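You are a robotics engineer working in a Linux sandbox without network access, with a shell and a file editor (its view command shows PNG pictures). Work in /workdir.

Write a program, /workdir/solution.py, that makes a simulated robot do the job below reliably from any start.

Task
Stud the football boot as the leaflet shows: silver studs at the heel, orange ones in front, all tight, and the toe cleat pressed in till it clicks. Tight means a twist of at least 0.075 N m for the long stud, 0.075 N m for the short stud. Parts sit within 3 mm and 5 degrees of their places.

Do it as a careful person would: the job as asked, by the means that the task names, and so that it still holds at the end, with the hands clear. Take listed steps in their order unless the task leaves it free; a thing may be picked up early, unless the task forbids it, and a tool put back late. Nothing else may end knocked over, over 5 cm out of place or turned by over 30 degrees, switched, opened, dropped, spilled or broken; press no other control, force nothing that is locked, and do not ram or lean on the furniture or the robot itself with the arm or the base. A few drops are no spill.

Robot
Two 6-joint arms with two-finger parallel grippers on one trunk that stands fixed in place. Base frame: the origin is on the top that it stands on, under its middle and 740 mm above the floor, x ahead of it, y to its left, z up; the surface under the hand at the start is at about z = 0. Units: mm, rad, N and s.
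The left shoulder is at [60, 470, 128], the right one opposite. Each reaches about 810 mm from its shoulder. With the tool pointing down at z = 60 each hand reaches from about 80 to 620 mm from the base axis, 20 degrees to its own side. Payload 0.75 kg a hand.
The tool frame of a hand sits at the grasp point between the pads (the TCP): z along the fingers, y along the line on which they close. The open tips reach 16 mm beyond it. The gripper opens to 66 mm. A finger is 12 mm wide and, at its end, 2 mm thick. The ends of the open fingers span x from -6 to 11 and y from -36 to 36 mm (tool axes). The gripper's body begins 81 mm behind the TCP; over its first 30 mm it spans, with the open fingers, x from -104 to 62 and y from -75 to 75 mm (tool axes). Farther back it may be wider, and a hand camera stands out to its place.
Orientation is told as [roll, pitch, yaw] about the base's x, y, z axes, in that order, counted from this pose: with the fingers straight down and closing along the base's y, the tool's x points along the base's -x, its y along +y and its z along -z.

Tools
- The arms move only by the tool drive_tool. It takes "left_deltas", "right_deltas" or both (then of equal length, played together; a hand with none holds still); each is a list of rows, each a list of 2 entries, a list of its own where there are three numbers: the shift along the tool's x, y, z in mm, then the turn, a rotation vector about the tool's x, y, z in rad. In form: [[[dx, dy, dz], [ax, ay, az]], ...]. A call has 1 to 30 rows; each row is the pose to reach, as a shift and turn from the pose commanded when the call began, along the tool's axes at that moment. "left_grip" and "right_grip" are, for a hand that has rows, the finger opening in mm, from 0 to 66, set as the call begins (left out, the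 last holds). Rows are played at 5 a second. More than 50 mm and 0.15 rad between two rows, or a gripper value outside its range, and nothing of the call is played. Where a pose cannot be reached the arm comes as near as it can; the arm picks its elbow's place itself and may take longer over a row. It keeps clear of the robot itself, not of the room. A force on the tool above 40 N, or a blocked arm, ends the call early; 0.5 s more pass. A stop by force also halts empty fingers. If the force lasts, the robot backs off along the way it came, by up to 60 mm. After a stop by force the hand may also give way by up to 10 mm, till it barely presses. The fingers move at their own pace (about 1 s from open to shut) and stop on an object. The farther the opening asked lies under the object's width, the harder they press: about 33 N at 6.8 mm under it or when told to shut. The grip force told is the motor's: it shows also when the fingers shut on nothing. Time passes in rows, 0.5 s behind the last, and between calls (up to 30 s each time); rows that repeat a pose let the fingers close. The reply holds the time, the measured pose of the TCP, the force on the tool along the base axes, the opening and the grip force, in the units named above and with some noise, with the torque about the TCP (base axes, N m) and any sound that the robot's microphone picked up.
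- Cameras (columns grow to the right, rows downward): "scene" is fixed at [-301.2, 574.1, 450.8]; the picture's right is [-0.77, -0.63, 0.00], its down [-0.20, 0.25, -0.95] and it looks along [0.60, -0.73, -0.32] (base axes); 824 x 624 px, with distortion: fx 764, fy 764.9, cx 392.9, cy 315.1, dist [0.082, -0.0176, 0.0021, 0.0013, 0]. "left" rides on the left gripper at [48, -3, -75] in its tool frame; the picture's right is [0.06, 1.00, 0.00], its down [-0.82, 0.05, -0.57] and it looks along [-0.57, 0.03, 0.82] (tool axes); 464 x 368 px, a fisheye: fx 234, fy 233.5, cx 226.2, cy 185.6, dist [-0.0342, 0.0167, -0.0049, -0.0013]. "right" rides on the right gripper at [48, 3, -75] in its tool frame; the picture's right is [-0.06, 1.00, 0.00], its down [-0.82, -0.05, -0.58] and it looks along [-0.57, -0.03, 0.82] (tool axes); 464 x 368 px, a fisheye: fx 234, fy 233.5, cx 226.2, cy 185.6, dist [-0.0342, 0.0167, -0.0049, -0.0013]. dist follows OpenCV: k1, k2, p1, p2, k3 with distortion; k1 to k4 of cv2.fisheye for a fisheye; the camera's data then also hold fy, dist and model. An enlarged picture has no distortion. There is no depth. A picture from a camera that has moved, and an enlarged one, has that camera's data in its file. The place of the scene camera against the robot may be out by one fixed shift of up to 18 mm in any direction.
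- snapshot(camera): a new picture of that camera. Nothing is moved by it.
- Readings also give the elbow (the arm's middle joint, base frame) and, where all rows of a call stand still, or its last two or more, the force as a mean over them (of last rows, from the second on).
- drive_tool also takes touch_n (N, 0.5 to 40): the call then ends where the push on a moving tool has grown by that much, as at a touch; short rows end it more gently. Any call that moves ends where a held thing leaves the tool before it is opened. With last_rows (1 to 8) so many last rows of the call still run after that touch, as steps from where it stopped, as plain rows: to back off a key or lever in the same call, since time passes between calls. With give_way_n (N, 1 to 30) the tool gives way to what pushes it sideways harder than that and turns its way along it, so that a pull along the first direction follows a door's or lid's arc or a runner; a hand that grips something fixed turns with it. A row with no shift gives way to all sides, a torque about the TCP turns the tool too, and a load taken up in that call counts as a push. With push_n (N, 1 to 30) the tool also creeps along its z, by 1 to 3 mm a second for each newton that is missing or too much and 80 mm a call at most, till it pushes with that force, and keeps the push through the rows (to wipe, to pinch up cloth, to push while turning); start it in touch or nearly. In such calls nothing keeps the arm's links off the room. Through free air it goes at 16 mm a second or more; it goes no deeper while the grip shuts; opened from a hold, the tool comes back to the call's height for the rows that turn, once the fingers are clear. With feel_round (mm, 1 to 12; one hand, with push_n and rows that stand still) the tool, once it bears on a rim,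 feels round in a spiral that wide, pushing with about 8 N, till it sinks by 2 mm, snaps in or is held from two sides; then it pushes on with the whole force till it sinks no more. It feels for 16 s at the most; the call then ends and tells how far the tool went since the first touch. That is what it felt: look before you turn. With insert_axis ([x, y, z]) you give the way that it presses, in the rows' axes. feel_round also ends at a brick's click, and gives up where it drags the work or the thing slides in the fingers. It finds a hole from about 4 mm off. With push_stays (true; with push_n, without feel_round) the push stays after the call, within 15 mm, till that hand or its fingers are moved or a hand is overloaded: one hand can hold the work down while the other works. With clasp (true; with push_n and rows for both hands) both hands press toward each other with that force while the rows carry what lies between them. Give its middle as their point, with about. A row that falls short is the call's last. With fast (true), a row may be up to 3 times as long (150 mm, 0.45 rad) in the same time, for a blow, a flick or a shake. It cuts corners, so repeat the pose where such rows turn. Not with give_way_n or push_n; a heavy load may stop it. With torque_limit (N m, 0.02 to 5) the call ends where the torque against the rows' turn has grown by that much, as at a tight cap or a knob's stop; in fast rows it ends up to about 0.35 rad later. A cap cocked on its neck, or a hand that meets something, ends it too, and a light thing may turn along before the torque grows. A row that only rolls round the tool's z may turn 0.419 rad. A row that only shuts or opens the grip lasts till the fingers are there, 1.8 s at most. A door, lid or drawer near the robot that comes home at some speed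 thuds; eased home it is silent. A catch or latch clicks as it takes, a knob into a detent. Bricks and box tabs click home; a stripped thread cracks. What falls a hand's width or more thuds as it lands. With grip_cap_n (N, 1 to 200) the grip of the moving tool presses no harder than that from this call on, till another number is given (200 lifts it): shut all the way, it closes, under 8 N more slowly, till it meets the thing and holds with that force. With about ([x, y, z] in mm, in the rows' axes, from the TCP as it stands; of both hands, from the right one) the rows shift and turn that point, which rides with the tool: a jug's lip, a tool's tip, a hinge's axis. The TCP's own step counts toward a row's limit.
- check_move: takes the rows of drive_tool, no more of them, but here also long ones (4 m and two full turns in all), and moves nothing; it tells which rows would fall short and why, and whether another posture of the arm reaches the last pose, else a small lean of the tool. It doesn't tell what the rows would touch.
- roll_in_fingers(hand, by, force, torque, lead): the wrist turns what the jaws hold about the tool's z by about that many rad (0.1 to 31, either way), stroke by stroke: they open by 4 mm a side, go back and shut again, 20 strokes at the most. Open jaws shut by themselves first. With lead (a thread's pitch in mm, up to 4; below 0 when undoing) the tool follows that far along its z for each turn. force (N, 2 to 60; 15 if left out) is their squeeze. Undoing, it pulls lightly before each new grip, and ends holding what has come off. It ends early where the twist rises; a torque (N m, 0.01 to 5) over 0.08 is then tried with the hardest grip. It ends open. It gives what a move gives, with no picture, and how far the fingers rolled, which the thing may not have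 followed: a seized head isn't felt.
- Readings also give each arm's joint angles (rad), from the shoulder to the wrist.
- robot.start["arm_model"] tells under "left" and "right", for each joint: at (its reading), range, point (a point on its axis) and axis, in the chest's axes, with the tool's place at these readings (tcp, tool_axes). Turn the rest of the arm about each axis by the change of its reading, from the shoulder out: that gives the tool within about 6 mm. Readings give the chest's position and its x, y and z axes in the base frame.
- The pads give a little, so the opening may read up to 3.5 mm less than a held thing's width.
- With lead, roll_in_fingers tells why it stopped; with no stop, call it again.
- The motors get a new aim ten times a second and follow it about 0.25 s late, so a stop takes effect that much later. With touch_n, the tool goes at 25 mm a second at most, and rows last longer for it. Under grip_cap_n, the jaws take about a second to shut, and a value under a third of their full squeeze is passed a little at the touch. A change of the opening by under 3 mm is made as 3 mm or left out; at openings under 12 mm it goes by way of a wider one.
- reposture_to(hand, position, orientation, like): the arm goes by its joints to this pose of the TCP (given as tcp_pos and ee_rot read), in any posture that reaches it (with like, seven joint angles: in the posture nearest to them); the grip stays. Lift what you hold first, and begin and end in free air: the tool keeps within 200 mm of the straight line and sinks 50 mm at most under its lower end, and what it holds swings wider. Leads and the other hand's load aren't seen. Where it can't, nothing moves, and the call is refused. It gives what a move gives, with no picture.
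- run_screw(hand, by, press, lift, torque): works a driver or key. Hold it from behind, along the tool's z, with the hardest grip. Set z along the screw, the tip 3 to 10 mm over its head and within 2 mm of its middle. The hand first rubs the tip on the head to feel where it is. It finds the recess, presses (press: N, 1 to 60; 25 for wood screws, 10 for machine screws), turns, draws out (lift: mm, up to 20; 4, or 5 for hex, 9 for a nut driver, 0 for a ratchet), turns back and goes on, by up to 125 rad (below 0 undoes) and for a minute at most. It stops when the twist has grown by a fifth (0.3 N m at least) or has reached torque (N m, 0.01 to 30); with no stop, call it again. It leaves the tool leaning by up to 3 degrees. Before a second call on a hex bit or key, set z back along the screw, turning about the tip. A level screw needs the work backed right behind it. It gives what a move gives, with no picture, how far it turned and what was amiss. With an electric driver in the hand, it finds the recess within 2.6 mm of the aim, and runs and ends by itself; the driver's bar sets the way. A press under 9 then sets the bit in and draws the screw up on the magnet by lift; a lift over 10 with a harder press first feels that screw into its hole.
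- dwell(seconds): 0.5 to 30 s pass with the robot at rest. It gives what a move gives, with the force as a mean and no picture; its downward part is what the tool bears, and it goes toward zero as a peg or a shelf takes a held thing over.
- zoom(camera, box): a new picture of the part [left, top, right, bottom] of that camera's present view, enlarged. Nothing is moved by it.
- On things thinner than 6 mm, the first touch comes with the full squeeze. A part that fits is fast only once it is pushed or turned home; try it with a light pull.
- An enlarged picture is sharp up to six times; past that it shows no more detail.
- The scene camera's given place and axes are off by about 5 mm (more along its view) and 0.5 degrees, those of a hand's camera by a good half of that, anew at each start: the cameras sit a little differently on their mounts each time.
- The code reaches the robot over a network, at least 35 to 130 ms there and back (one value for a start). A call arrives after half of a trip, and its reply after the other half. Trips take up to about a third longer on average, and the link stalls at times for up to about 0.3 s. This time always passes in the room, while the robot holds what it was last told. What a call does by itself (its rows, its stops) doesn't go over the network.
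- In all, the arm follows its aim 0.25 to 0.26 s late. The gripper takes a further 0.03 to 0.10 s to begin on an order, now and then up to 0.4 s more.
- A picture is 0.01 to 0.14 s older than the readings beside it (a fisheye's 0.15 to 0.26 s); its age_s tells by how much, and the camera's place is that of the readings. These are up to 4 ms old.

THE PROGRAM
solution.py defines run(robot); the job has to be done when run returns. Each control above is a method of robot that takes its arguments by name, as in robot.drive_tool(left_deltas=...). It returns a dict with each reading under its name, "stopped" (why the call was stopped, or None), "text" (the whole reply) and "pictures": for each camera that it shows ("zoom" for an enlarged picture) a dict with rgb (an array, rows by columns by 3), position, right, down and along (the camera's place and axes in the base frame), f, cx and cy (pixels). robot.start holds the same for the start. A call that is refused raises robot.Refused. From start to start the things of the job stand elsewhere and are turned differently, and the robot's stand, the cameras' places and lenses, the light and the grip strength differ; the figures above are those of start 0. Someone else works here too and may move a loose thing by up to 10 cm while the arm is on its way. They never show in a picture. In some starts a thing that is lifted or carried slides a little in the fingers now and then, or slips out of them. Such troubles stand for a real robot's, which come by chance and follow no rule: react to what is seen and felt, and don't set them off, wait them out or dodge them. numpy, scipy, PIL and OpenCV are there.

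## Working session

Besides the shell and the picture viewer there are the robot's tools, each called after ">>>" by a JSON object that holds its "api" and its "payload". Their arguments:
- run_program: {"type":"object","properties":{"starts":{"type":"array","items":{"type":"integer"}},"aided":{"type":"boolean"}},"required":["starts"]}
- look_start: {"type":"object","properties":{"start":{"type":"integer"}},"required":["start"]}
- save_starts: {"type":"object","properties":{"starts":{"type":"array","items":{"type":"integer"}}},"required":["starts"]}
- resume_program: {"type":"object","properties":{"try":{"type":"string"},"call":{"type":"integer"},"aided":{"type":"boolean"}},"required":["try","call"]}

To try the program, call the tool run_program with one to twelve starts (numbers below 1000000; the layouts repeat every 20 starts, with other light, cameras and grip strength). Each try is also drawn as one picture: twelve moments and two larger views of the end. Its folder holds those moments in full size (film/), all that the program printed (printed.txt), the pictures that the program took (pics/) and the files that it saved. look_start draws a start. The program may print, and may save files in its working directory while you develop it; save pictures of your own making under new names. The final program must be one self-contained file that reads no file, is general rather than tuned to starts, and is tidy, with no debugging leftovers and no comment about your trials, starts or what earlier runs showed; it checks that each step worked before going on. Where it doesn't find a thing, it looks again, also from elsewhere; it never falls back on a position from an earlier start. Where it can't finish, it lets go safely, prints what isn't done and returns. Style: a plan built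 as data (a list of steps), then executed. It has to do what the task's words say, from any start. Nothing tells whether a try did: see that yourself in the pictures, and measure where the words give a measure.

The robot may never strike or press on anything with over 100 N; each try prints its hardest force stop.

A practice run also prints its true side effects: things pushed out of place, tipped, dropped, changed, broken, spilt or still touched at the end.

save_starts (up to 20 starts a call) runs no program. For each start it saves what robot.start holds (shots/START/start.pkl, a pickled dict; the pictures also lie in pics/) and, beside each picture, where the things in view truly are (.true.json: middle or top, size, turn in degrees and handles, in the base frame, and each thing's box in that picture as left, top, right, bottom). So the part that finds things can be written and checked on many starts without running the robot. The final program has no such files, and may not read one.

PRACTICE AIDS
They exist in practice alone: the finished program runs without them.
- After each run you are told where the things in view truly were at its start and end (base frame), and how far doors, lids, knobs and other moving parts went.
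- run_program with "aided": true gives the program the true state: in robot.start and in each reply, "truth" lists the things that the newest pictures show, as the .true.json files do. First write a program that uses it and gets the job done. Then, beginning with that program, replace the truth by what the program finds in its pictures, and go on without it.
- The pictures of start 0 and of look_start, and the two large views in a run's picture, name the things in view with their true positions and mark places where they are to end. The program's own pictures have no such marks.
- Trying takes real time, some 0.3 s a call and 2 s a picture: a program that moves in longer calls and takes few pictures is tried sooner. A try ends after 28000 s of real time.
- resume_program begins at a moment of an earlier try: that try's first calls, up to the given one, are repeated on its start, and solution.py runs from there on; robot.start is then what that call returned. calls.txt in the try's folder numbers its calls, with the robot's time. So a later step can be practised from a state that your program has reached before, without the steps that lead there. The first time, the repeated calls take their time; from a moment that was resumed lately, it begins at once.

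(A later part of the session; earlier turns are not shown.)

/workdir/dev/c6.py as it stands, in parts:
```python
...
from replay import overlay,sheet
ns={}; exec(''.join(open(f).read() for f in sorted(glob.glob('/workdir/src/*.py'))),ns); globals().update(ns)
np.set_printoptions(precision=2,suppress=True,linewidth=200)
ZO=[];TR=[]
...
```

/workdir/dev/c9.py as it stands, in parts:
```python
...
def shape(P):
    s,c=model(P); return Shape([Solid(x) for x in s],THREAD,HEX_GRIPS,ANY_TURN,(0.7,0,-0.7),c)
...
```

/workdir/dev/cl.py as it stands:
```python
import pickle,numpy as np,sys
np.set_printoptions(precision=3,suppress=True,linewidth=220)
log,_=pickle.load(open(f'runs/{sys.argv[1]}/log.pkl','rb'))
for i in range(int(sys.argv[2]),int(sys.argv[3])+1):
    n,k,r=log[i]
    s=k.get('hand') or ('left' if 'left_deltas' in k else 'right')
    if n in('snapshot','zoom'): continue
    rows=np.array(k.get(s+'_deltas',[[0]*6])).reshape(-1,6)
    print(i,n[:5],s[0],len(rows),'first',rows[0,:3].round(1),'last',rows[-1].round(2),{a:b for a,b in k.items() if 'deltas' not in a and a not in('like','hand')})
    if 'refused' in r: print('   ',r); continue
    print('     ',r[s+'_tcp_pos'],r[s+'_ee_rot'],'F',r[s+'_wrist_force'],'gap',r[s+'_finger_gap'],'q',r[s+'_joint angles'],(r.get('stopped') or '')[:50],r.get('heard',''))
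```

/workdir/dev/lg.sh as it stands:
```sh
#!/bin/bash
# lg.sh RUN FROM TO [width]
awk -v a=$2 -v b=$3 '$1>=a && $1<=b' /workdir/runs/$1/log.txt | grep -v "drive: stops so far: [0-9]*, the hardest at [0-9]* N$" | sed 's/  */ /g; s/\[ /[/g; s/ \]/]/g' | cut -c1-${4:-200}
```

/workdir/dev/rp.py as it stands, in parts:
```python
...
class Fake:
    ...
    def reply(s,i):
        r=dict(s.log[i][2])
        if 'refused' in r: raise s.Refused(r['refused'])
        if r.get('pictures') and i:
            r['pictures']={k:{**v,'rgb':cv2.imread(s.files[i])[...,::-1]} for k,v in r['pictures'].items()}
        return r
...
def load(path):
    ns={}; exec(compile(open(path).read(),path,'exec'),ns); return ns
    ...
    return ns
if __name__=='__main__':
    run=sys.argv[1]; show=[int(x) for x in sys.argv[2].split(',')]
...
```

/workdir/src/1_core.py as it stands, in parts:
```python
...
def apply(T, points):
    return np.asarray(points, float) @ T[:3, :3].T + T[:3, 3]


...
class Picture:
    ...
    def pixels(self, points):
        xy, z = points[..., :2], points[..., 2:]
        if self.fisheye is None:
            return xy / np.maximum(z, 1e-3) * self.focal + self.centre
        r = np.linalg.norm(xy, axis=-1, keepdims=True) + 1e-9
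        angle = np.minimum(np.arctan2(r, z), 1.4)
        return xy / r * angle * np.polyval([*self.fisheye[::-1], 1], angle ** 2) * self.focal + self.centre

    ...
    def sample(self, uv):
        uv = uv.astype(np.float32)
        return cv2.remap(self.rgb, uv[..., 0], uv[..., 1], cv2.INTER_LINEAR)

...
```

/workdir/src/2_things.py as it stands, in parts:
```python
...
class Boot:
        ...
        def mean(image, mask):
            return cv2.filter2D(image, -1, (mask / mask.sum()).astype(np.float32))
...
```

View /workdir/pics/m.png

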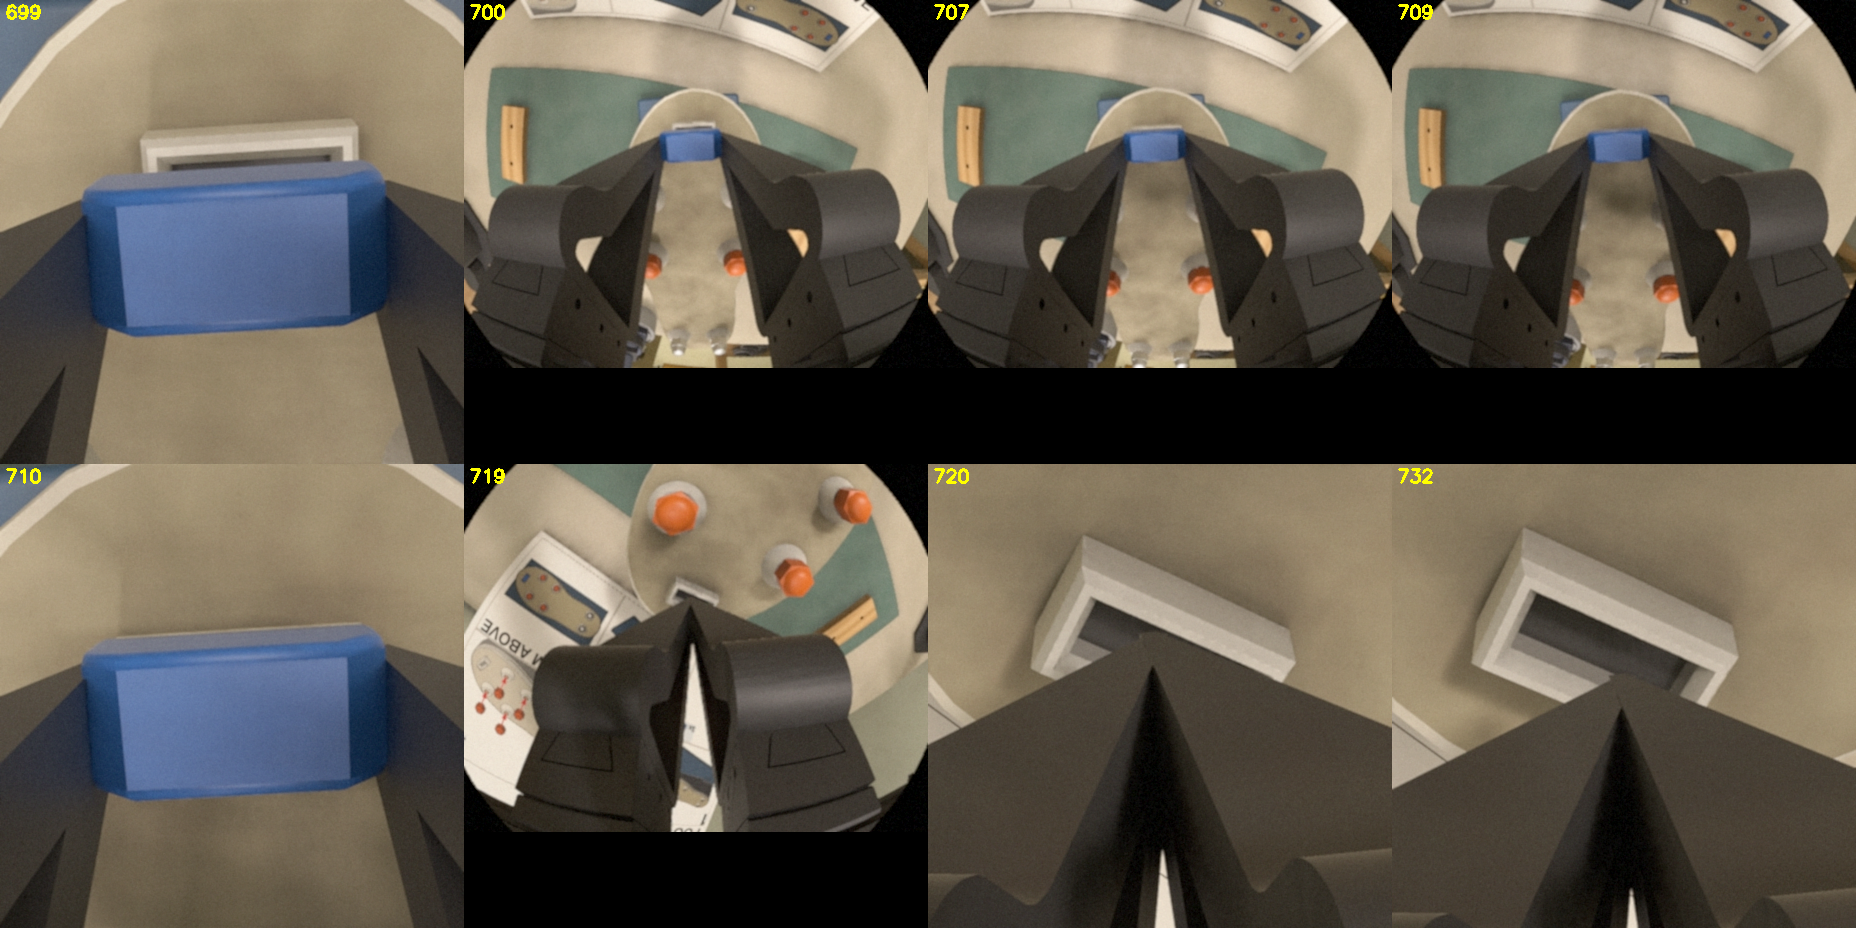

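```bash
cd /workdir && cat dev/c7.py
```

```text
from c6 import *
from scipy.interpolate import CubicSpline
px=np.array([(45,265),(58,325),(110,388),(220,418),(360,418),(520,414),(680,460),(870,486),(1020,460),(1115,392),(1144,300),(1115,195),(1010,113),(850,65),(700,65),(550,92),(380,98),(200,100),(100,140),(55,200)])
K=np.c_[-150+px[:,0]*.25,66-px[:,1]*.25]
def curve(K,n=8):
    return CubicSpline(np.arange(len(K)+1),np.vstack([K,K[:1]]),bc_type='periodic')(np.arange(len(K)*n)/n)
good=[t for t in TR if t['ok'] and t['n']>150 and t['share']>.85]
rng=np.random.default_rng(0); good=[good[i] for i in rng.choice(len(good),260,replace=False)]; pics=[pic_of(t) for t in good]
W=curve(np.eye(len(K))); z=-13.8
def gather(K,z,col,reach):
    P=np.c_[curve(K),np.full(len(W),z)]; tg=unit(np.roll(P,-1,0)-np.roll(P,1,0)); nrm=np.c_[tg[:,1],-tg[:,0],0*tg[:,0]]; R=[]
    for t,p in zip(good,pics):
        T=t['T']; eye=eye_of(T); E=Edges(P,tg,[col]*len(P),np.arange(len(P)))
        v=eye-P; side=(nrm*v).sum(1)/v[:,2]
        E=E.only(np.linalg.norm(v,axis=1)<200).unhidden([Solid(circle(13.2,SOLE,12)+s,circle(10,17,12)+s) for s in SOCKETS],eye,1.5)
        near=[s.moved(inverse(t['mount'])) for s in finger_solids(t['gap'])]+[Solid(circle(14,0,8),circle(14,22,8)).moved(inverse(t['mount']))]
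        E=p.in_view(E.moved(T).unhidden(near,np.zeros(3),1).moved(inverse(T)),T)
        if not len(E): continue
        f,n,s=p.trace(E,T,reach); uv=p.pixels(apply(T,E.points)); i=E.tags
        sc=((p.pixels(apply(T,E.points+nrm[i]))-uv)*n).sum(1); d=((f-uv)*n).sum(1)
        R.append(np.c_[i,d/sc,side[i],s,sc,d])
    return np.vstack(R),nrm
for it in range(2):
    R,nrm=gather(K,z,(-.6,-.6,-.6),4); r=R[(R[:,3]>6)&(R[:,2]<0.0)&(R[:,2]>-.7)]; i=r[:,0].astype(int)
    kn=nrm[::8,:2]; A=np.c_[W[i]*(nrm[i,:2]@kn.T),-r[:,2]]; x=np.zeros(A.shape[1]); 
    for _ in range(8):
        w=1/(1+((r[:,1]-A@x)/.5)**2)**2; x=np.linalg.solve(A.T@(A*w[:,None])+np.eye(len(x))*.5,A.T@(w*r[:,1]))
    K=K+kn*x[:-1,None]; z+=x[-1]; print(len(r),z,np.percentile(r[:,1]-A@x,[10,25,50,75,90]))
print(K.round(1).tolist(),z)
for col in ((0,0,0),(-.6,-.6,-.6),(-1,0,0)):
    R,_=gather(K,z,col,4)
    for lo,hi in ((-9,-.8),(-.8,-.3),(-.3,0),(0,.3)):
        r=R[(R[:,2]>lo)&(R[:,2]<=hi)]; s=r[:,3]>2
        print(col,lo,hi,len(r),'strong %.2f'%s.mean(),'met %.2f'%np.mean(s&(np.abs(r[:,5])<.8)),'px',np.percentile(r[s,5],[10,25,50,75,90]),'mm',np.percentile(r[s,1],[25,50,75]))
```

```bash
cd /workdir && dev/lg.sh 022_start116 726 830 170 | grep -v "trim\|renew" | cut -c1-175 | head -70
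```

```text
 726 1171.1 track r boot True share 0.91 n 53 step [-0.02 -0.05 -0.5] pose [219.54 5.04 161.15 45.33 0.27]
 726 1171.1 off_seat [0.72 8.97]
 728 1173.3 track r boot True share 0.93 n 73 step [0.78 -0.11 0.45] pose [219.64 5.07 161.14 45.37 0.28]
 729 1173.3 measure toe cleat share 0.93 step [0.07 -0.07 -0.01 -0.09 0.1 0.07] local [0.74 -0.26 21.6 90.12 20.48] in tool [0.74 -0.26 21.6] []
 729 1173.3 off_seat [2.06 0.97]
 729 1173.3 !! SETBACK the toe cleat has not gone into its place
 729 1173.3 RECOVER
 730 1175.6 INSERT toe cleat
 730 1175.6 LODGE toe cleat 
 732 1176.7 track r boot True share 0.88 n 137 step [-0.72 0.33 1.3] pose [219.25 5.27 161.18 45.18 0.27]
 734 1178.6 measure toe cleat share 0.97 step [-0.11 0.08 -0.01 0.19 0.19 -0.12] local [0.81 -0.37 21.63 90.3 20.29] in tool [0.81 -0.37 21.63] []
 735 1178.6 track r boot True share 0.92 n 96 step [0.15 -0.27 -1.51] pose [219.36 5.25 161.16 45.23 0.27]
 740 1186.6 settle r [0. 0.58 0.]
 741 1186.6 track r boot True share 0.94 n 51 step [-0.58 -0.21 0.04] pose [219.51 5.03 161.16 45.25 0.27]
 741 1186.6 off_seat [1.15 8.11]
 744 1190.8 settle r [0.18 0.27 -0.68]
 745 1190.8 track r boot True share 0.94 n 51 step [0.21 -0. -1.01] pose [219.68 5. 161.14 45.24 0.28]
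 745 1190.8 off_seat [0.19 8.51]
 747 1192.7 track r boot True share 0.94 n 65 step [0.6 -0.27 1.76] pose [219.71 5.17 161.16 45.3 0.28]
 748 1192.7 measure toe cleat share 0.94 step [0.24 -0.07 -0.53 0.25 0. 0.14] local [0.56 -0.14 22.11 90.17 20.05] in tool [0.56 -0.14 22.11] []
 748 1192.7 off_seat [1.62 -0.9]
 749 1196.4 push False q7 -2.62 F [-4.5, -8.8, 30.0] T [-0.6, 0.01, -0.17] gap 23.80 33.20
 750 1197.2 drive: stopped in row 1 (right hand): the force on the tool passed its limit at 40 N (the readings are from after the stop)
 750 1197.2 grip (36.9,) q7 -2.62 F [1.9, 3.5, 2.9] T [-0.19, -0.01, -0.04] gap 34.30 0.00
 752 1200.2 PRESS toe cleat
 756 1215.6 track l boot True share 0.89 n 350 step [0.13 -4.12 0.51] pose [220.5 5.04 160.92 45.56 0.18]
 758 1217.5 track l boot True share 0.92 n 369 step [-0.42 0.02 0.44] pose [220.59 5.09 160.9 45.52 0.17]
 759 1217.5 measure toe cleat share 0.91 step [0.42 0.22 0.85 0.28 0.37 2.79] local [111.32 -7.02 -1.05 -87.21 0.46] in tool [1.5 -1.62 38.21] []
 760 1219.6 settle l [0.08 0.44 0.17]
 761 1222.9 drive: heard: snap
 761 1222.9 push True q7 -0.25 F [0.2, 1.7, 35.0] T [0.36, 0.2, -0.05] gap 0.00 25.90
 764 1227.6 INSPECT silver stud
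 767 1234.3 track r boot True share 0.82 n 353 step [2.1 -0.44 0.82] pose [221.54 6.18 161.16 45.39 0.15]
 769 1236.1 track r boot True share 0.85 n 376 step [-0.11 0.04 0.14] pose [221.53 6.43 161.24 45.37 0.15]
 770 1236.1 measure silver stud share 0.89 step [-0.37 -0.7 -0.17 0.12 0.3 0.77] local [-96.49 -20.34 -0.17 -167.11 0.32] in tool [0.07 2.4 40.84] []
 770 1236.1 off_seat [0.79 -0.17]
 770 1236.1 INSPECT silver stud
 773 1241.2 track r boot True share 0.98 n 126 step [-0.61 1.26 -0.15] pose [221.12 6.3 161.23 45.43 0.12]
 775 1243.0 track r boot True share 0.98 n 122 step [0.2 -0.17 0.24] pose [221.1 6.27 161.23 45.41 0.11]
 776 1243.0 measure silver stud share 0.88 step [-0.23 0.36 -0.03 -0.07 0.05 0.66] local [-96.92 21.27 -0.03 -0.86 0.08] in tool [1.65 0.68 40.23] []
 776 1243.0 off_seat [0.43 -0.03]
 776 1243.0 INSPECT orange stud
 780 1254.6 track l boot True share 0.93 n 345 step [-1.23 -1.22 0.69] pose [220.94 5.9 161.27 45.43 0.12]
 782 1256.6 track l boot True share 0.88 n 317 step [-0.57 0.26 0.08] pose [220.79 5.8 161.3 45.44 0.13]
 783 1256.6 measure orange stud share 1.00 step [-1.71 -0.65 0.43 -0.21 -0.2 -0.07] local [70.98 25.6 0.43 58.97 0.29] in tool [-0.58 1.75 38.66] []
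 783 1256.6 off_seat [1.83 0.43]
 783 1256.6 INSPECT orange stud
 786 1261.0 track l boot True share 0.74 n 378 step [-2.19 -1.9 0.51] pose [220.69 5.29 161.26 45.46 0.14]
 788 1262.8 track l boot True share 0.76 n 452 step [0.17 -0.2 0.51] pose [220.83 5.06 161.31 45.44 0.14]
 789 1262.8 measure orange stud share 1.00 step [-1.49 -0.25 -0.89 0.24 0.03 -0.25] local [70.42 -35.82 -0.89 44.43 0.25] in tool [-1.42 1.12 41.64] []
 789 1262.8 off_seat [1.51 -0.89]
 789 1262.8 INSPECT orange stud
 792 1267.1 track l boot True share 0.64 n 377 step [-0.72 -0.8 0.93] pose [221.31 5.16 160.95 45.42 0.19]
 794 1268.9 track l boot True share 0.60 n 380 step [-0.24 -0.72 2.16] pose [221.76 5.28 160.77 45.37 0.22]
 795 1268.9 measure orange stud share 0.98 step [0.75 0.4 -1.11 0.64 0.91 -0.61] local [21.61 29.74 -1.11 -135.62 1.11] in tool [-1.3 1.82 41.93] []
 795 1268.9 off_seat [0.85 -1.11]
 795 1268.9 INSPECT orange stud
 799 1279.5 track r boot True share 0.68 n 299 step [-0.12 -0.63 -0.8] pose [221.8 5.23 160.77 45.39 0.22]
 801 1281.8 track r boot True share 0.65 n 321 step [-0.07 -0.49 -0.36] pose [221.61 5.01 160.72 45.38 0.24]
 802 1281.8 measure orange stud share 1.00 step [-0.87 0.84 0.42 0.43 -0.17 -0.13] local [22.44 -30.39 0.42 -75.14 0.46] in tool [-0.97 1.51 32.67] []
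 802 1281.8 off_seat [1.21 0.42]
 802 1281.8 INSPECT toe cleat
 806 1291.9 track l boot True share 0.69 n 348 step [-0.08 -1.25 -1.33] pose [221.87 5.01 160.69 45.34 0.2]
 808 1293.9 track l boot False share 0.58 n 358 step [-0.31 -0.43 0.48] pose [221.87 5.01 160.69 45.34 0.2]
 808 1293.9 track l boot True share 0.63 n 354 step [1.73 -0.56 2.8] pose [222.42 7.19 160.63 46.66 0.3]
 809 1293.9 measure toe cleat share 0.89 step [2.09 -2.03 -3.04 -0.69 0.27 -1.38] local [109.39 -9.2 -4.09 -88.59 0.74] in tool [0.38 -0.32 39.52] []
 809 1293.9 off_seat [3.11 -1.19]
 809 1293.9 !! SETBACK the toe cleat is not home
 809 1293.9 RECOVER
 810 1298.3 PRESS toe cleat
```

```bash
cd /workdir && python dev/rp.py 022_start116 780,782,783,788,789,794,808,809 && python dev/cl.py 022_start116 777 783
```

```text
insert toe cleat: the toe cleat has not gone into its place
inspect toe cleat: the toe cleat is not home
shown
777 drive r 7 first [-2.6 -0.3 -9.6] last [ -2.66   0.67 -29.49  -0.    -0.    -0.01] {}
      [131.1, -42.0, 233.5] [0.03, -0.051, 1.736] F [-1.7, -5.2, -3.6] gap 39.6 q [1.384, 0.234, 0.0, 1.248, 0.045, 1.623, -0.351]  
778 drive r 27 first [ 16.3 -18.9  -5.4] last [ 423.77 -129.07  -68.53    0.09   -0.06    1.81] {}
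      [331.7, -441.2, 270.3] [0.049, -0.026, -0.078] F [1.3, 0.4, -0.7] gap 39.6 q [0.073, -0.298, 0.0, 1.744, 0.045, 1.663, 0.155]  
779 drive l 13 first [-17.1 -31.    1.8] last [  63.5  -360.86   56.26    0.01    0.07    1.31] {'left_grip': 40.0}
      [257.3, 85.1, 230.6] [-0.056, 0.02, -1.316] F [2.0, -1.0, 0.2] gap 40.1 q [1.075, 0.281, 0.0, 1.189, 0.051, 1.705, -0.236]  
781 drive l 5 first [ 2.3 -3.8  7.1] last [-0.68 -2.93 26.56  0.   -0.01 -0.  ] {}
      [250.7, 82.7, 204.1] [-0.064, 0.014, -1.314] F [-3.9, 4.5, -3.6] gap 40.1 q [1.086, 0.269, 0.0, 1.295, 0.059, 1.606, -0.227]  
```

View /workdir/pics/m.png

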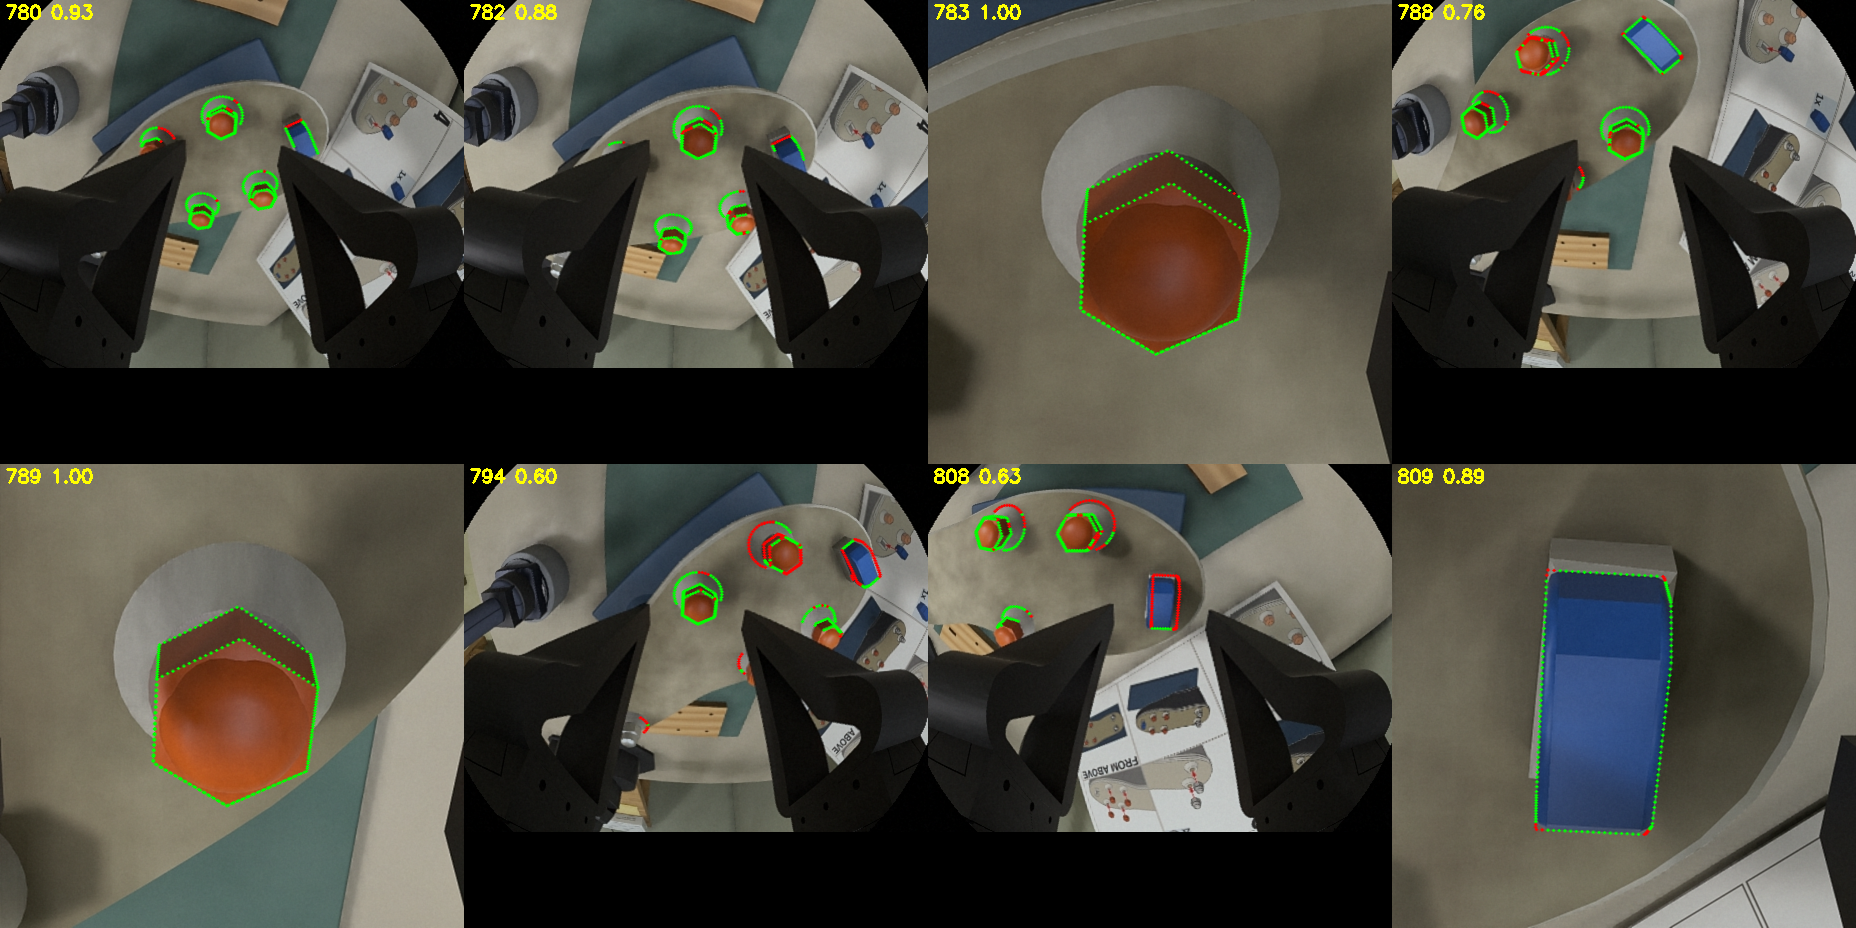

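```bash
cd /workdir && python - <<'EOF'
import pickle,numpy as np,glob
from scipy.spatial.transform import Rotation as R
np.set_printoptions(precision=2,suppress=True,linewidth=200)
log,_=pickle.load(open('runs/022_start116/log.pkl','rb'))
for i in (782,783,788,789,808,809):
    n,k,r=log[i]; p=list(r['pictures'].values())[0]; print(i,n,[x for x in r if x!='pictures'][:6],p['position'],p.get('age_s'),r.get('time_s'),p['along'])
print(log[783][2]['text'][:400])
D=[]
for f in glob.glob('runs/022*/log.pkl'):
    log,_=pickle.load(open(f,'rb')); d=[]
    for i in range(2,len(log)):
        if log[i][0]=='zoom' and log[i-1][0]=='snapshot' and log[i-2][0]=='drive_tool':
            a=list(log[i][2]['pictures'].values())[0]; b=list(log[i-1][2]['pictures'].values())[0]
            d.append(np.linalg.norm(np.array(a['position'])-b['position']))
    print(f[5:17],len(d),np.percentile(d,[50,90,100]))
EOF
```

```text
782 snapshot ['stopped', 'text', 'taken'] [241.7 129.1 279.9] 0.178 None [ 0.12 -0.55 -0.83]
783 zoom ['stopped', 'text', '4.76 times; it has an f, cx and cy of its own'] [241.6 129.2 280.1] 0.199 None [ 0.12 -0.55 -0.83]
788 snapshot ['stopped', 'text', 'taken'] [297.3  90.5 281.9] 0.173 None [-0.01 -0.58 -0.82]
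789 zoom ['stopped', 'text', '4.77 times; it has an f, cx and cy of its own'] [297.3  90.6 282.2] 0.178 None [-0.01 -0.58 -0.82]
808 snapshot ['stopped', 'text', 'taken'] [271.8 119.2 279.4] 0.203 None [ 0.41 -0.36 -0.84]
809 zoom ['stopped', 'text', '4.76 times; it has an f, cx and cy of its own'] [271.8 119.2 279.6] 0.178 None [ 0.41 -0.36 -0.84]
4.76 times; it has an f, cx and cy of its own
022_start119 67 [0.   0.15 1.2 ]
022_start118 30 [0.   0.15 0.8 ]
022_start114 64 [0.   0.1  0.24]
022_start113 32 [0.1  0.14 0.95]
022_start103 27 [0.1  0.14 0.14]
022_start125 36 [0.05 0.14 0.33]
022_start116 45 [0.   0.19 0.58]
022_start107 36 [0.   0.32 1.31]
022_start117 28 [0.   0.24 0.3 ]
022_start111 28 [0.   0.1  0.62]
022_start112 29 [0.   0.1  0.17]
022_start100 28 [0.05 0.14 0.2 ]
```

```bash
cd /workdir/dev && cat > c11.py <<'EOF'
from c6 import *
import collections
R=collections.defaultdict(list)
for z in ZO:
    if z['holder']=='boot' and z['state']=='fastened but not checked' and 'stud' in z['name']:
        C=z['cam']@z['holder_pose']; a=apply(C,z['local'][:3,3]+[0,0,8]); b=apply(C,z['res'][:3,3]+[0,0,8])
        side='L' if z['mount'][1,3]<0 else 'R'
        R[z['run'][-3:]].append('%s%s(%.1f %.1f %.1f)'%(side,z['name'][0],*((b-a)[:2]-a[:2]/a[2]*(b-a)[2]),(b-a)[2]))
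for k,v in R.items(): print(k,' '.join(v[:7]))
EOF
python c11.py
```

```text
100 Ls(0.2 0.6 0.0) Ls(0.2 0.7 -0.5) Ro(-0.1 0.9 0.7) Ro(0.3 0.4 0.5) Ro(0.2 0.5 0.6) Ro(0.1 0.5 0.4)
103 Ls(0.3 0.5 -0.1) Ls(0.4 0.6 0.3) Ro(0.3 0.4 0.2) Ro(0.4 0.4 0.3) Ro(0.4 0.4 0.4) Ro(0.3 0.5 0.5)
107 Rs(0.4 0.9 0.5) Rs(0.3 0.4 0.2) Ro(-0.5 2.5 -3.8) Ro(0.2 0.6 0.6) Ro(0.2 0.1 0.9) Ro(0.4 0.4 0.0) Ro(0.2 0.4 0.0)
111 Rs(0.4 0.4 0.1) Rs(0.1 0.4 0.2) Ro(0.2 0.4 0.3) Ro(0.5 0.3 0.3) Ro(0.2 0.4 0.4) Ro(0.3 0.5 0.5)
112 Ls(0.3 0.3 0.1) Ls(0.3 0.4 0.3) Lo(0.3 0.4 0.5) Lo(0.3 0.5 0.5) Lo(0.3 0.8 -0.0) Lo(0.3 0.9 0.5)
113 Ls(0.3 0.3 0.0) Ls(0.3 0.3 0.7) Lo(0.4 0.6 -0.1) Lo(0.4 0.4 -0.1) Lo(0.3 0.5 0.2) Lo(0.8 1.1 0.4)
116 Rs(0.7 0.2 0.3) Rs(0.4 0.2 0.1) Lo(0.5 1.8 0.7) Lo(0.1 1.0 1.6) Lo(0.3 0.2 1.3) Ro(0.4 1.2 0.3)
117 Rs(0.3 0.4 -0.1) Ls(0.4 0.4 -1.3) Lo(0.3 0.4 0.1) Lo(0.1 0.4 0.1) Ro(0.3 0.4 0.4) Ro(0.3 0.4 0.5)
118 Rs(0.4 0.4 -0.2) Rs(0.3 0.5 -0.1) Ro(0.3 0.3 0.4) Ro(-0.1 0.5 0.4) Ro(0.4 0.4 0.1) Ro(0.3 0.5 0.1)
125 Rs(0.3 0.3 0.1) Rs(0.2 0.1 0.3) Lo(0.2 0.3 -0.0) Lo(0.3 0.3 0.3) Lo(0.2 0.4 0.2) Lo(0.4 0.5 0.1)
```

```bash
cd /workdir/dev && cat > c12.py <<'EOF'
from rp import *
ns={}; exec(''.join(open(f).read() for f in sorted(glob.glob('/workdir/src/*.py'))),ns); globals().update(ns)
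np.set_printoptions(precision=2,suppress=True,linewidth=200)
def shift_between(a,b):
    v,u=np.mgrid[0:b.rgb.shape[0],0:b.rgb.shape[1]]
    rays=np.dstack([(u-b.centre[0])/b.focal[0],(v-b.centre[1])/b.focal[1],np.ones(u.shape)])
    A=cv2.GaussianBlur(a.sample(a.pixels(rays)).mean(2),(0,0),3); B=cv2.GaussianBlur(b.rgb.mean(2),(0,0),4.5)
    W=np.eye(2,3,dtype=np.float32)
    try: cc,W=cv2.findTransformECC(B[20:-20,20:-20],A[20:-20,20:-20],W,cv2.MOTION_TRANSLATION,(3,50,1e-5),None,1)
    except cv2.error: return None
    return np.r_[W[:,2]/b.focal*a.focal,cc]
if __name__=='__main__':
  for run in sys.argv[1:]:
    F=Fake(run); out=[]
    for i in range(2,len(F.log)):
        if F.log[i][0]=='zoom' and F.log[i-1][0]=='snapshot':
            a,b=(Picture(list(F.reply(k)['pictures'].values())[0]) for k in (i-1,i))
            s=shift_between(a,b)
            if s is not None: out.append(np.r_[i,s])
    out=np.array(out); print(run,len(out),'calib',out[:2,1:3].ravel(),'median',np.median(out[:,1:3],0)); 
    d=np.linalg.norm(out[:,1:3]-np.median(out[:,1:3],0),axis=1); print('    dev pct',np.percentile(d,[50,75,90,100]),[(int(o[0]),*o[1:3].round(1)) for o in out[np.argsort(-d)[:4]]])
EOF
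python c12.py 022_start116 022_start100 022_start107 022_start113 022_start125 | sed 's/np.float64//g'
```

```text
022_start116 47 calib [-0.12 -0.   -0.38 -0.59] median [-0.61 -0.49]
    dev pct [0.26 0.55 0.87 2.78] [(783, (-1.2), (-3.2)), (802, (-1.0), (-2.4)), (880, (0.4), (-2.0)), (789, (-0.5), (-1.5))]
022_start100 30 calib [-0.4  -0.56 -0.35 -0.7 ] median [-0.49 -0.61]
    dev pct [0.26 0.42 0.67 1.26] [(708, (0.2), (-1.7)), (22, (-0.4), (0.2)), (683, (-0.3), (-1.3)), (695, (-0.6), (-1.3))]
022_start107 38 calib [-0.49 -0.8  -0.3  -0.77] median [-0.46 -0.54]
    dev pct [0.32 0.87 1.55 3.79] [(738, (-0.9), (-4.3)), (774, (-0.4), (-3.6)), (732, (0.1), (-2.8)), (750, (-0.5), (1.2))]
022_start113 34 calib [-0.64 -0.62 -0.51 -0.62] median [-0.58 -0.5 ]
    dev pct [0.25 0.42 0.64 1.34] [(762, (-1.1), (-1.7)), (768, (-0.1), (-1.7)), (47, (-0.8), (0.1)), (44, (-0.8), (0.1))]
022_start125 38 calib [-0.54 -0.69 -0.39 -0.67] median [-0.5  -0.48]
    dev pct [0.22 0.31 0.51 1.05] [(718, (-0.4), (0.6)), (794, (-1.1), (-1.0)), (43, (-0.4), (0.2)), (143, (-0.2), (-0.1))]
```

```bash
cd /workdir && head -40 dev/t1.py; echo ------; head -40 dev/t2.py; echo -----; grep -n "INSERT toe" runs/022_start{107,114,116,119,100}/log.txt | head -12; sed -n 675,684p runs/022_start107/calls.txt | cut -c1-150
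```

```text
"""per-joint record of every follow(): q before, aims, q after"""
import sys,pickle; sys.path.insert(0,'/workdir/dev')
from rp import *
run=sys.argv[1]; out=[]
def hook(ns,F):
    H=ns['Hand']; d0=H.drive; f0=H.follow
    def drive(s,aims,**k):
        q0=s.q.copy(); ex=s.aim_exact; a0=s.arm.solve(s.aim,s.q); i0=F.i
        try: return d0(s,aims,**k)
        finally: out.append(dict(i=F.i,side=s.side,q0=q0,aim0=a0,aims=np.array(aims),q1=s.q.copy(),exact=ex and s.aim_exact,sag=s.sag.copy(),play=s.play(q0),want=getattr(s,'want',None),free=getattr(s,'fr',None),gap=s.gap)); s.want=None
    def follow(s,path,free=True,**k):
        s.want=path[-1].copy(); s.fr=free; return f0(s,path,free,**k)
    H.drive=drive; H.follow=follow
replay(run,hook=hook)
pickle.dump(out,open(f'/tmp/moves_{run}.pkl','wb')); print(len(out))
------
import sys; sys.path.insert(0,'/workdir/dev')
from rp import *
new={}; exec(''.join(open(f).read() for f in sorted(glob.glob('/workdir/src/*.py'))),new)
def hook(ns,F):
    ns['FINGER'],ns['KNUCKLE']=new['FINGER'],new['KNUCKLE']
    exec('''def finger_solids(gap):
    return [Solid([[x, side * (gap / 2 + y), z] for z, xs, ys in sections for x in xs for y in ys])
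            for side in (1, -1) for sections in (FINGER, KNUCKLE)]''',ns)
replay(sys.argv[1],None,[int(x) for x in sys.argv[2].split(',')],hook,1.5,2)
-----
runs/022_start107/log.txt:650: 676 1063.8 INSERT toe cleat
runs/022_start114/log.txt:638: 668 1062.0 INSERT toe cleat
runs/022_start114/log.txt:673: 699 1106.6 INSERT toe cleat
runs/022_start114/log.txt:694: 714 1131.7 INSERT toe cleat
runs/022_start114/log.txt:727: 740 1152.5 INSERT toe cleat
runs/022_start114/log.txt:775: 778 1184.9 INSERT toe cleat
runs/022_start114/log.txt:809: 805 1207.2 INSERT toe cleat
runs/022_start114/log.txt:846: 833 1229.8 INSERT toe cleat
runs/022_start114/log.txt:888: 866 1257.7 INSERT toe cleat
runs/022_start114/log.txt:920: 891 1277.5 INSERT toe cleat
runs/022_start116/log.txt:662: 688 1114.9 INSERT toe cleat
runs/022_start116/log.txt:721: 730 1175.6 INSERT toe cleat
675 1063.0 s drive_tool
676 1063.8 s reposture_to
677 1070.8 s drive_tool
678 1073.8 s drive_tool
679 1073.9 s snapshot
680 1075.9 s drive_tool
681 1076.0 s snapshot
682 1077.8 s drive_tool
683 1077.9 s snapshot
684 1078.0 s zoom
```

```bash
cd /workdir && cat runs/02[12]*/log.txt | grep "drive:\|REFUSED" | sed 's/^ *[0-9]* *[0-9.]* *//; s/[0-9.]\+/N/g' | cut -c1-170 | sort | uniq -c | sort -rn | head -20; cat dev/b3.py | head -40
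```

```text
   1049 drive: head pan, tilt: [N, N]
     77 drive: stopped in row N (left hand): the torque grew by the amount asked
     68 drive: stopped in row N (right hand): the torque grew by the amount asked
     14 drive: head pan, tilt: [N, N] | stopped in row N (left hand): the torque grew by the amount asked
     10 drive: head pan, tilt: [N, N] | stopped in row N (right hand): the torque grew by the amount asked
      9 drive: right hand out of reach, approached as far as the arm can: row N (row N: the arm would meet the robot's body; short by N mm and N rad)
      8 drive: heard: snap
      3 drive: stopped in row N (right hand): the force on the tool passed its limit at N N (the readings are from after the stop)
      2 drive: head pan, tilt: [N, N] | heard: snap
      1 drive: right hand out of reach, approached as far as the arm can: row N (row N: the arm can't take that pose from this posture; short by N mm and N rad)
      1 drive: heard: thud
import sys,json,time,pickle; sys.path.insert(0,'/workdir/dev')
import numpy as np,glob
ns={}; exec(compile(''.join(open(f).read() for f in sorted(glob.glob('/workdir/src/*.py'))),'all','exec'),ns); globals().update(ns)
np.set_printoptions(precision=2,suppress=True,linewidth=200)
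L=json.load(open('/workdir/dev/layouts.json')); L['10'][2]=[275,-25,10]
class R: Refused=ValueError
for k in (sys.argv[1:] or L):
    b,by,kp,ky=L[k]
    r=R(); r.start=pickle.load(open(f'/workdir/shots/{k}/start.pkl','rb'))
    job=Job(r); w=job.world
    job.boot.pose=shift(b[0],b[1],163)@turn(0,0,np.radians(by)); job.kit.pose=shift(kp[0],kp[1],0)@turn(0,0,np.radians(ky))
    out=[]; t=time.time()
    for p in w.parts:
        sh=job.nearest(p.pose[:3,3]).shoulder
        p.seat=max(job.vacant(p.seats),key=lambda s:np.linalg.norm(s.pose[:3,3]-sh)); txt=''
        for n in range(3):
            place,way=next(((pl,wy) for pl in [p.seat]+job.stopovers(p) if (wy:=job.route(p,pl))),(None,None))
            if way is None: txt+='NONE'; break
            h,hold,width=way; c,tn=job.best_turn(h,p,place,hold); goal=place.pose@tn@up(place.rest,hold)
            txt+='%s%+3.0f w%2.0f c%2.0f/%2.0f'%(h.side[0],-np.degrees(np.arcsin(hold[2,0])),width,w.clearance(p.pose@hold,p),w.clearance(goal,p))
            p.holder,p.local=job.boot,place.local@tn
            if place is p.seat: break
            txt+=' > '
        out.append(txt)
    print(k.rjust(2),' | '.join(out),'%.1fs'%(time.time()-t))
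```

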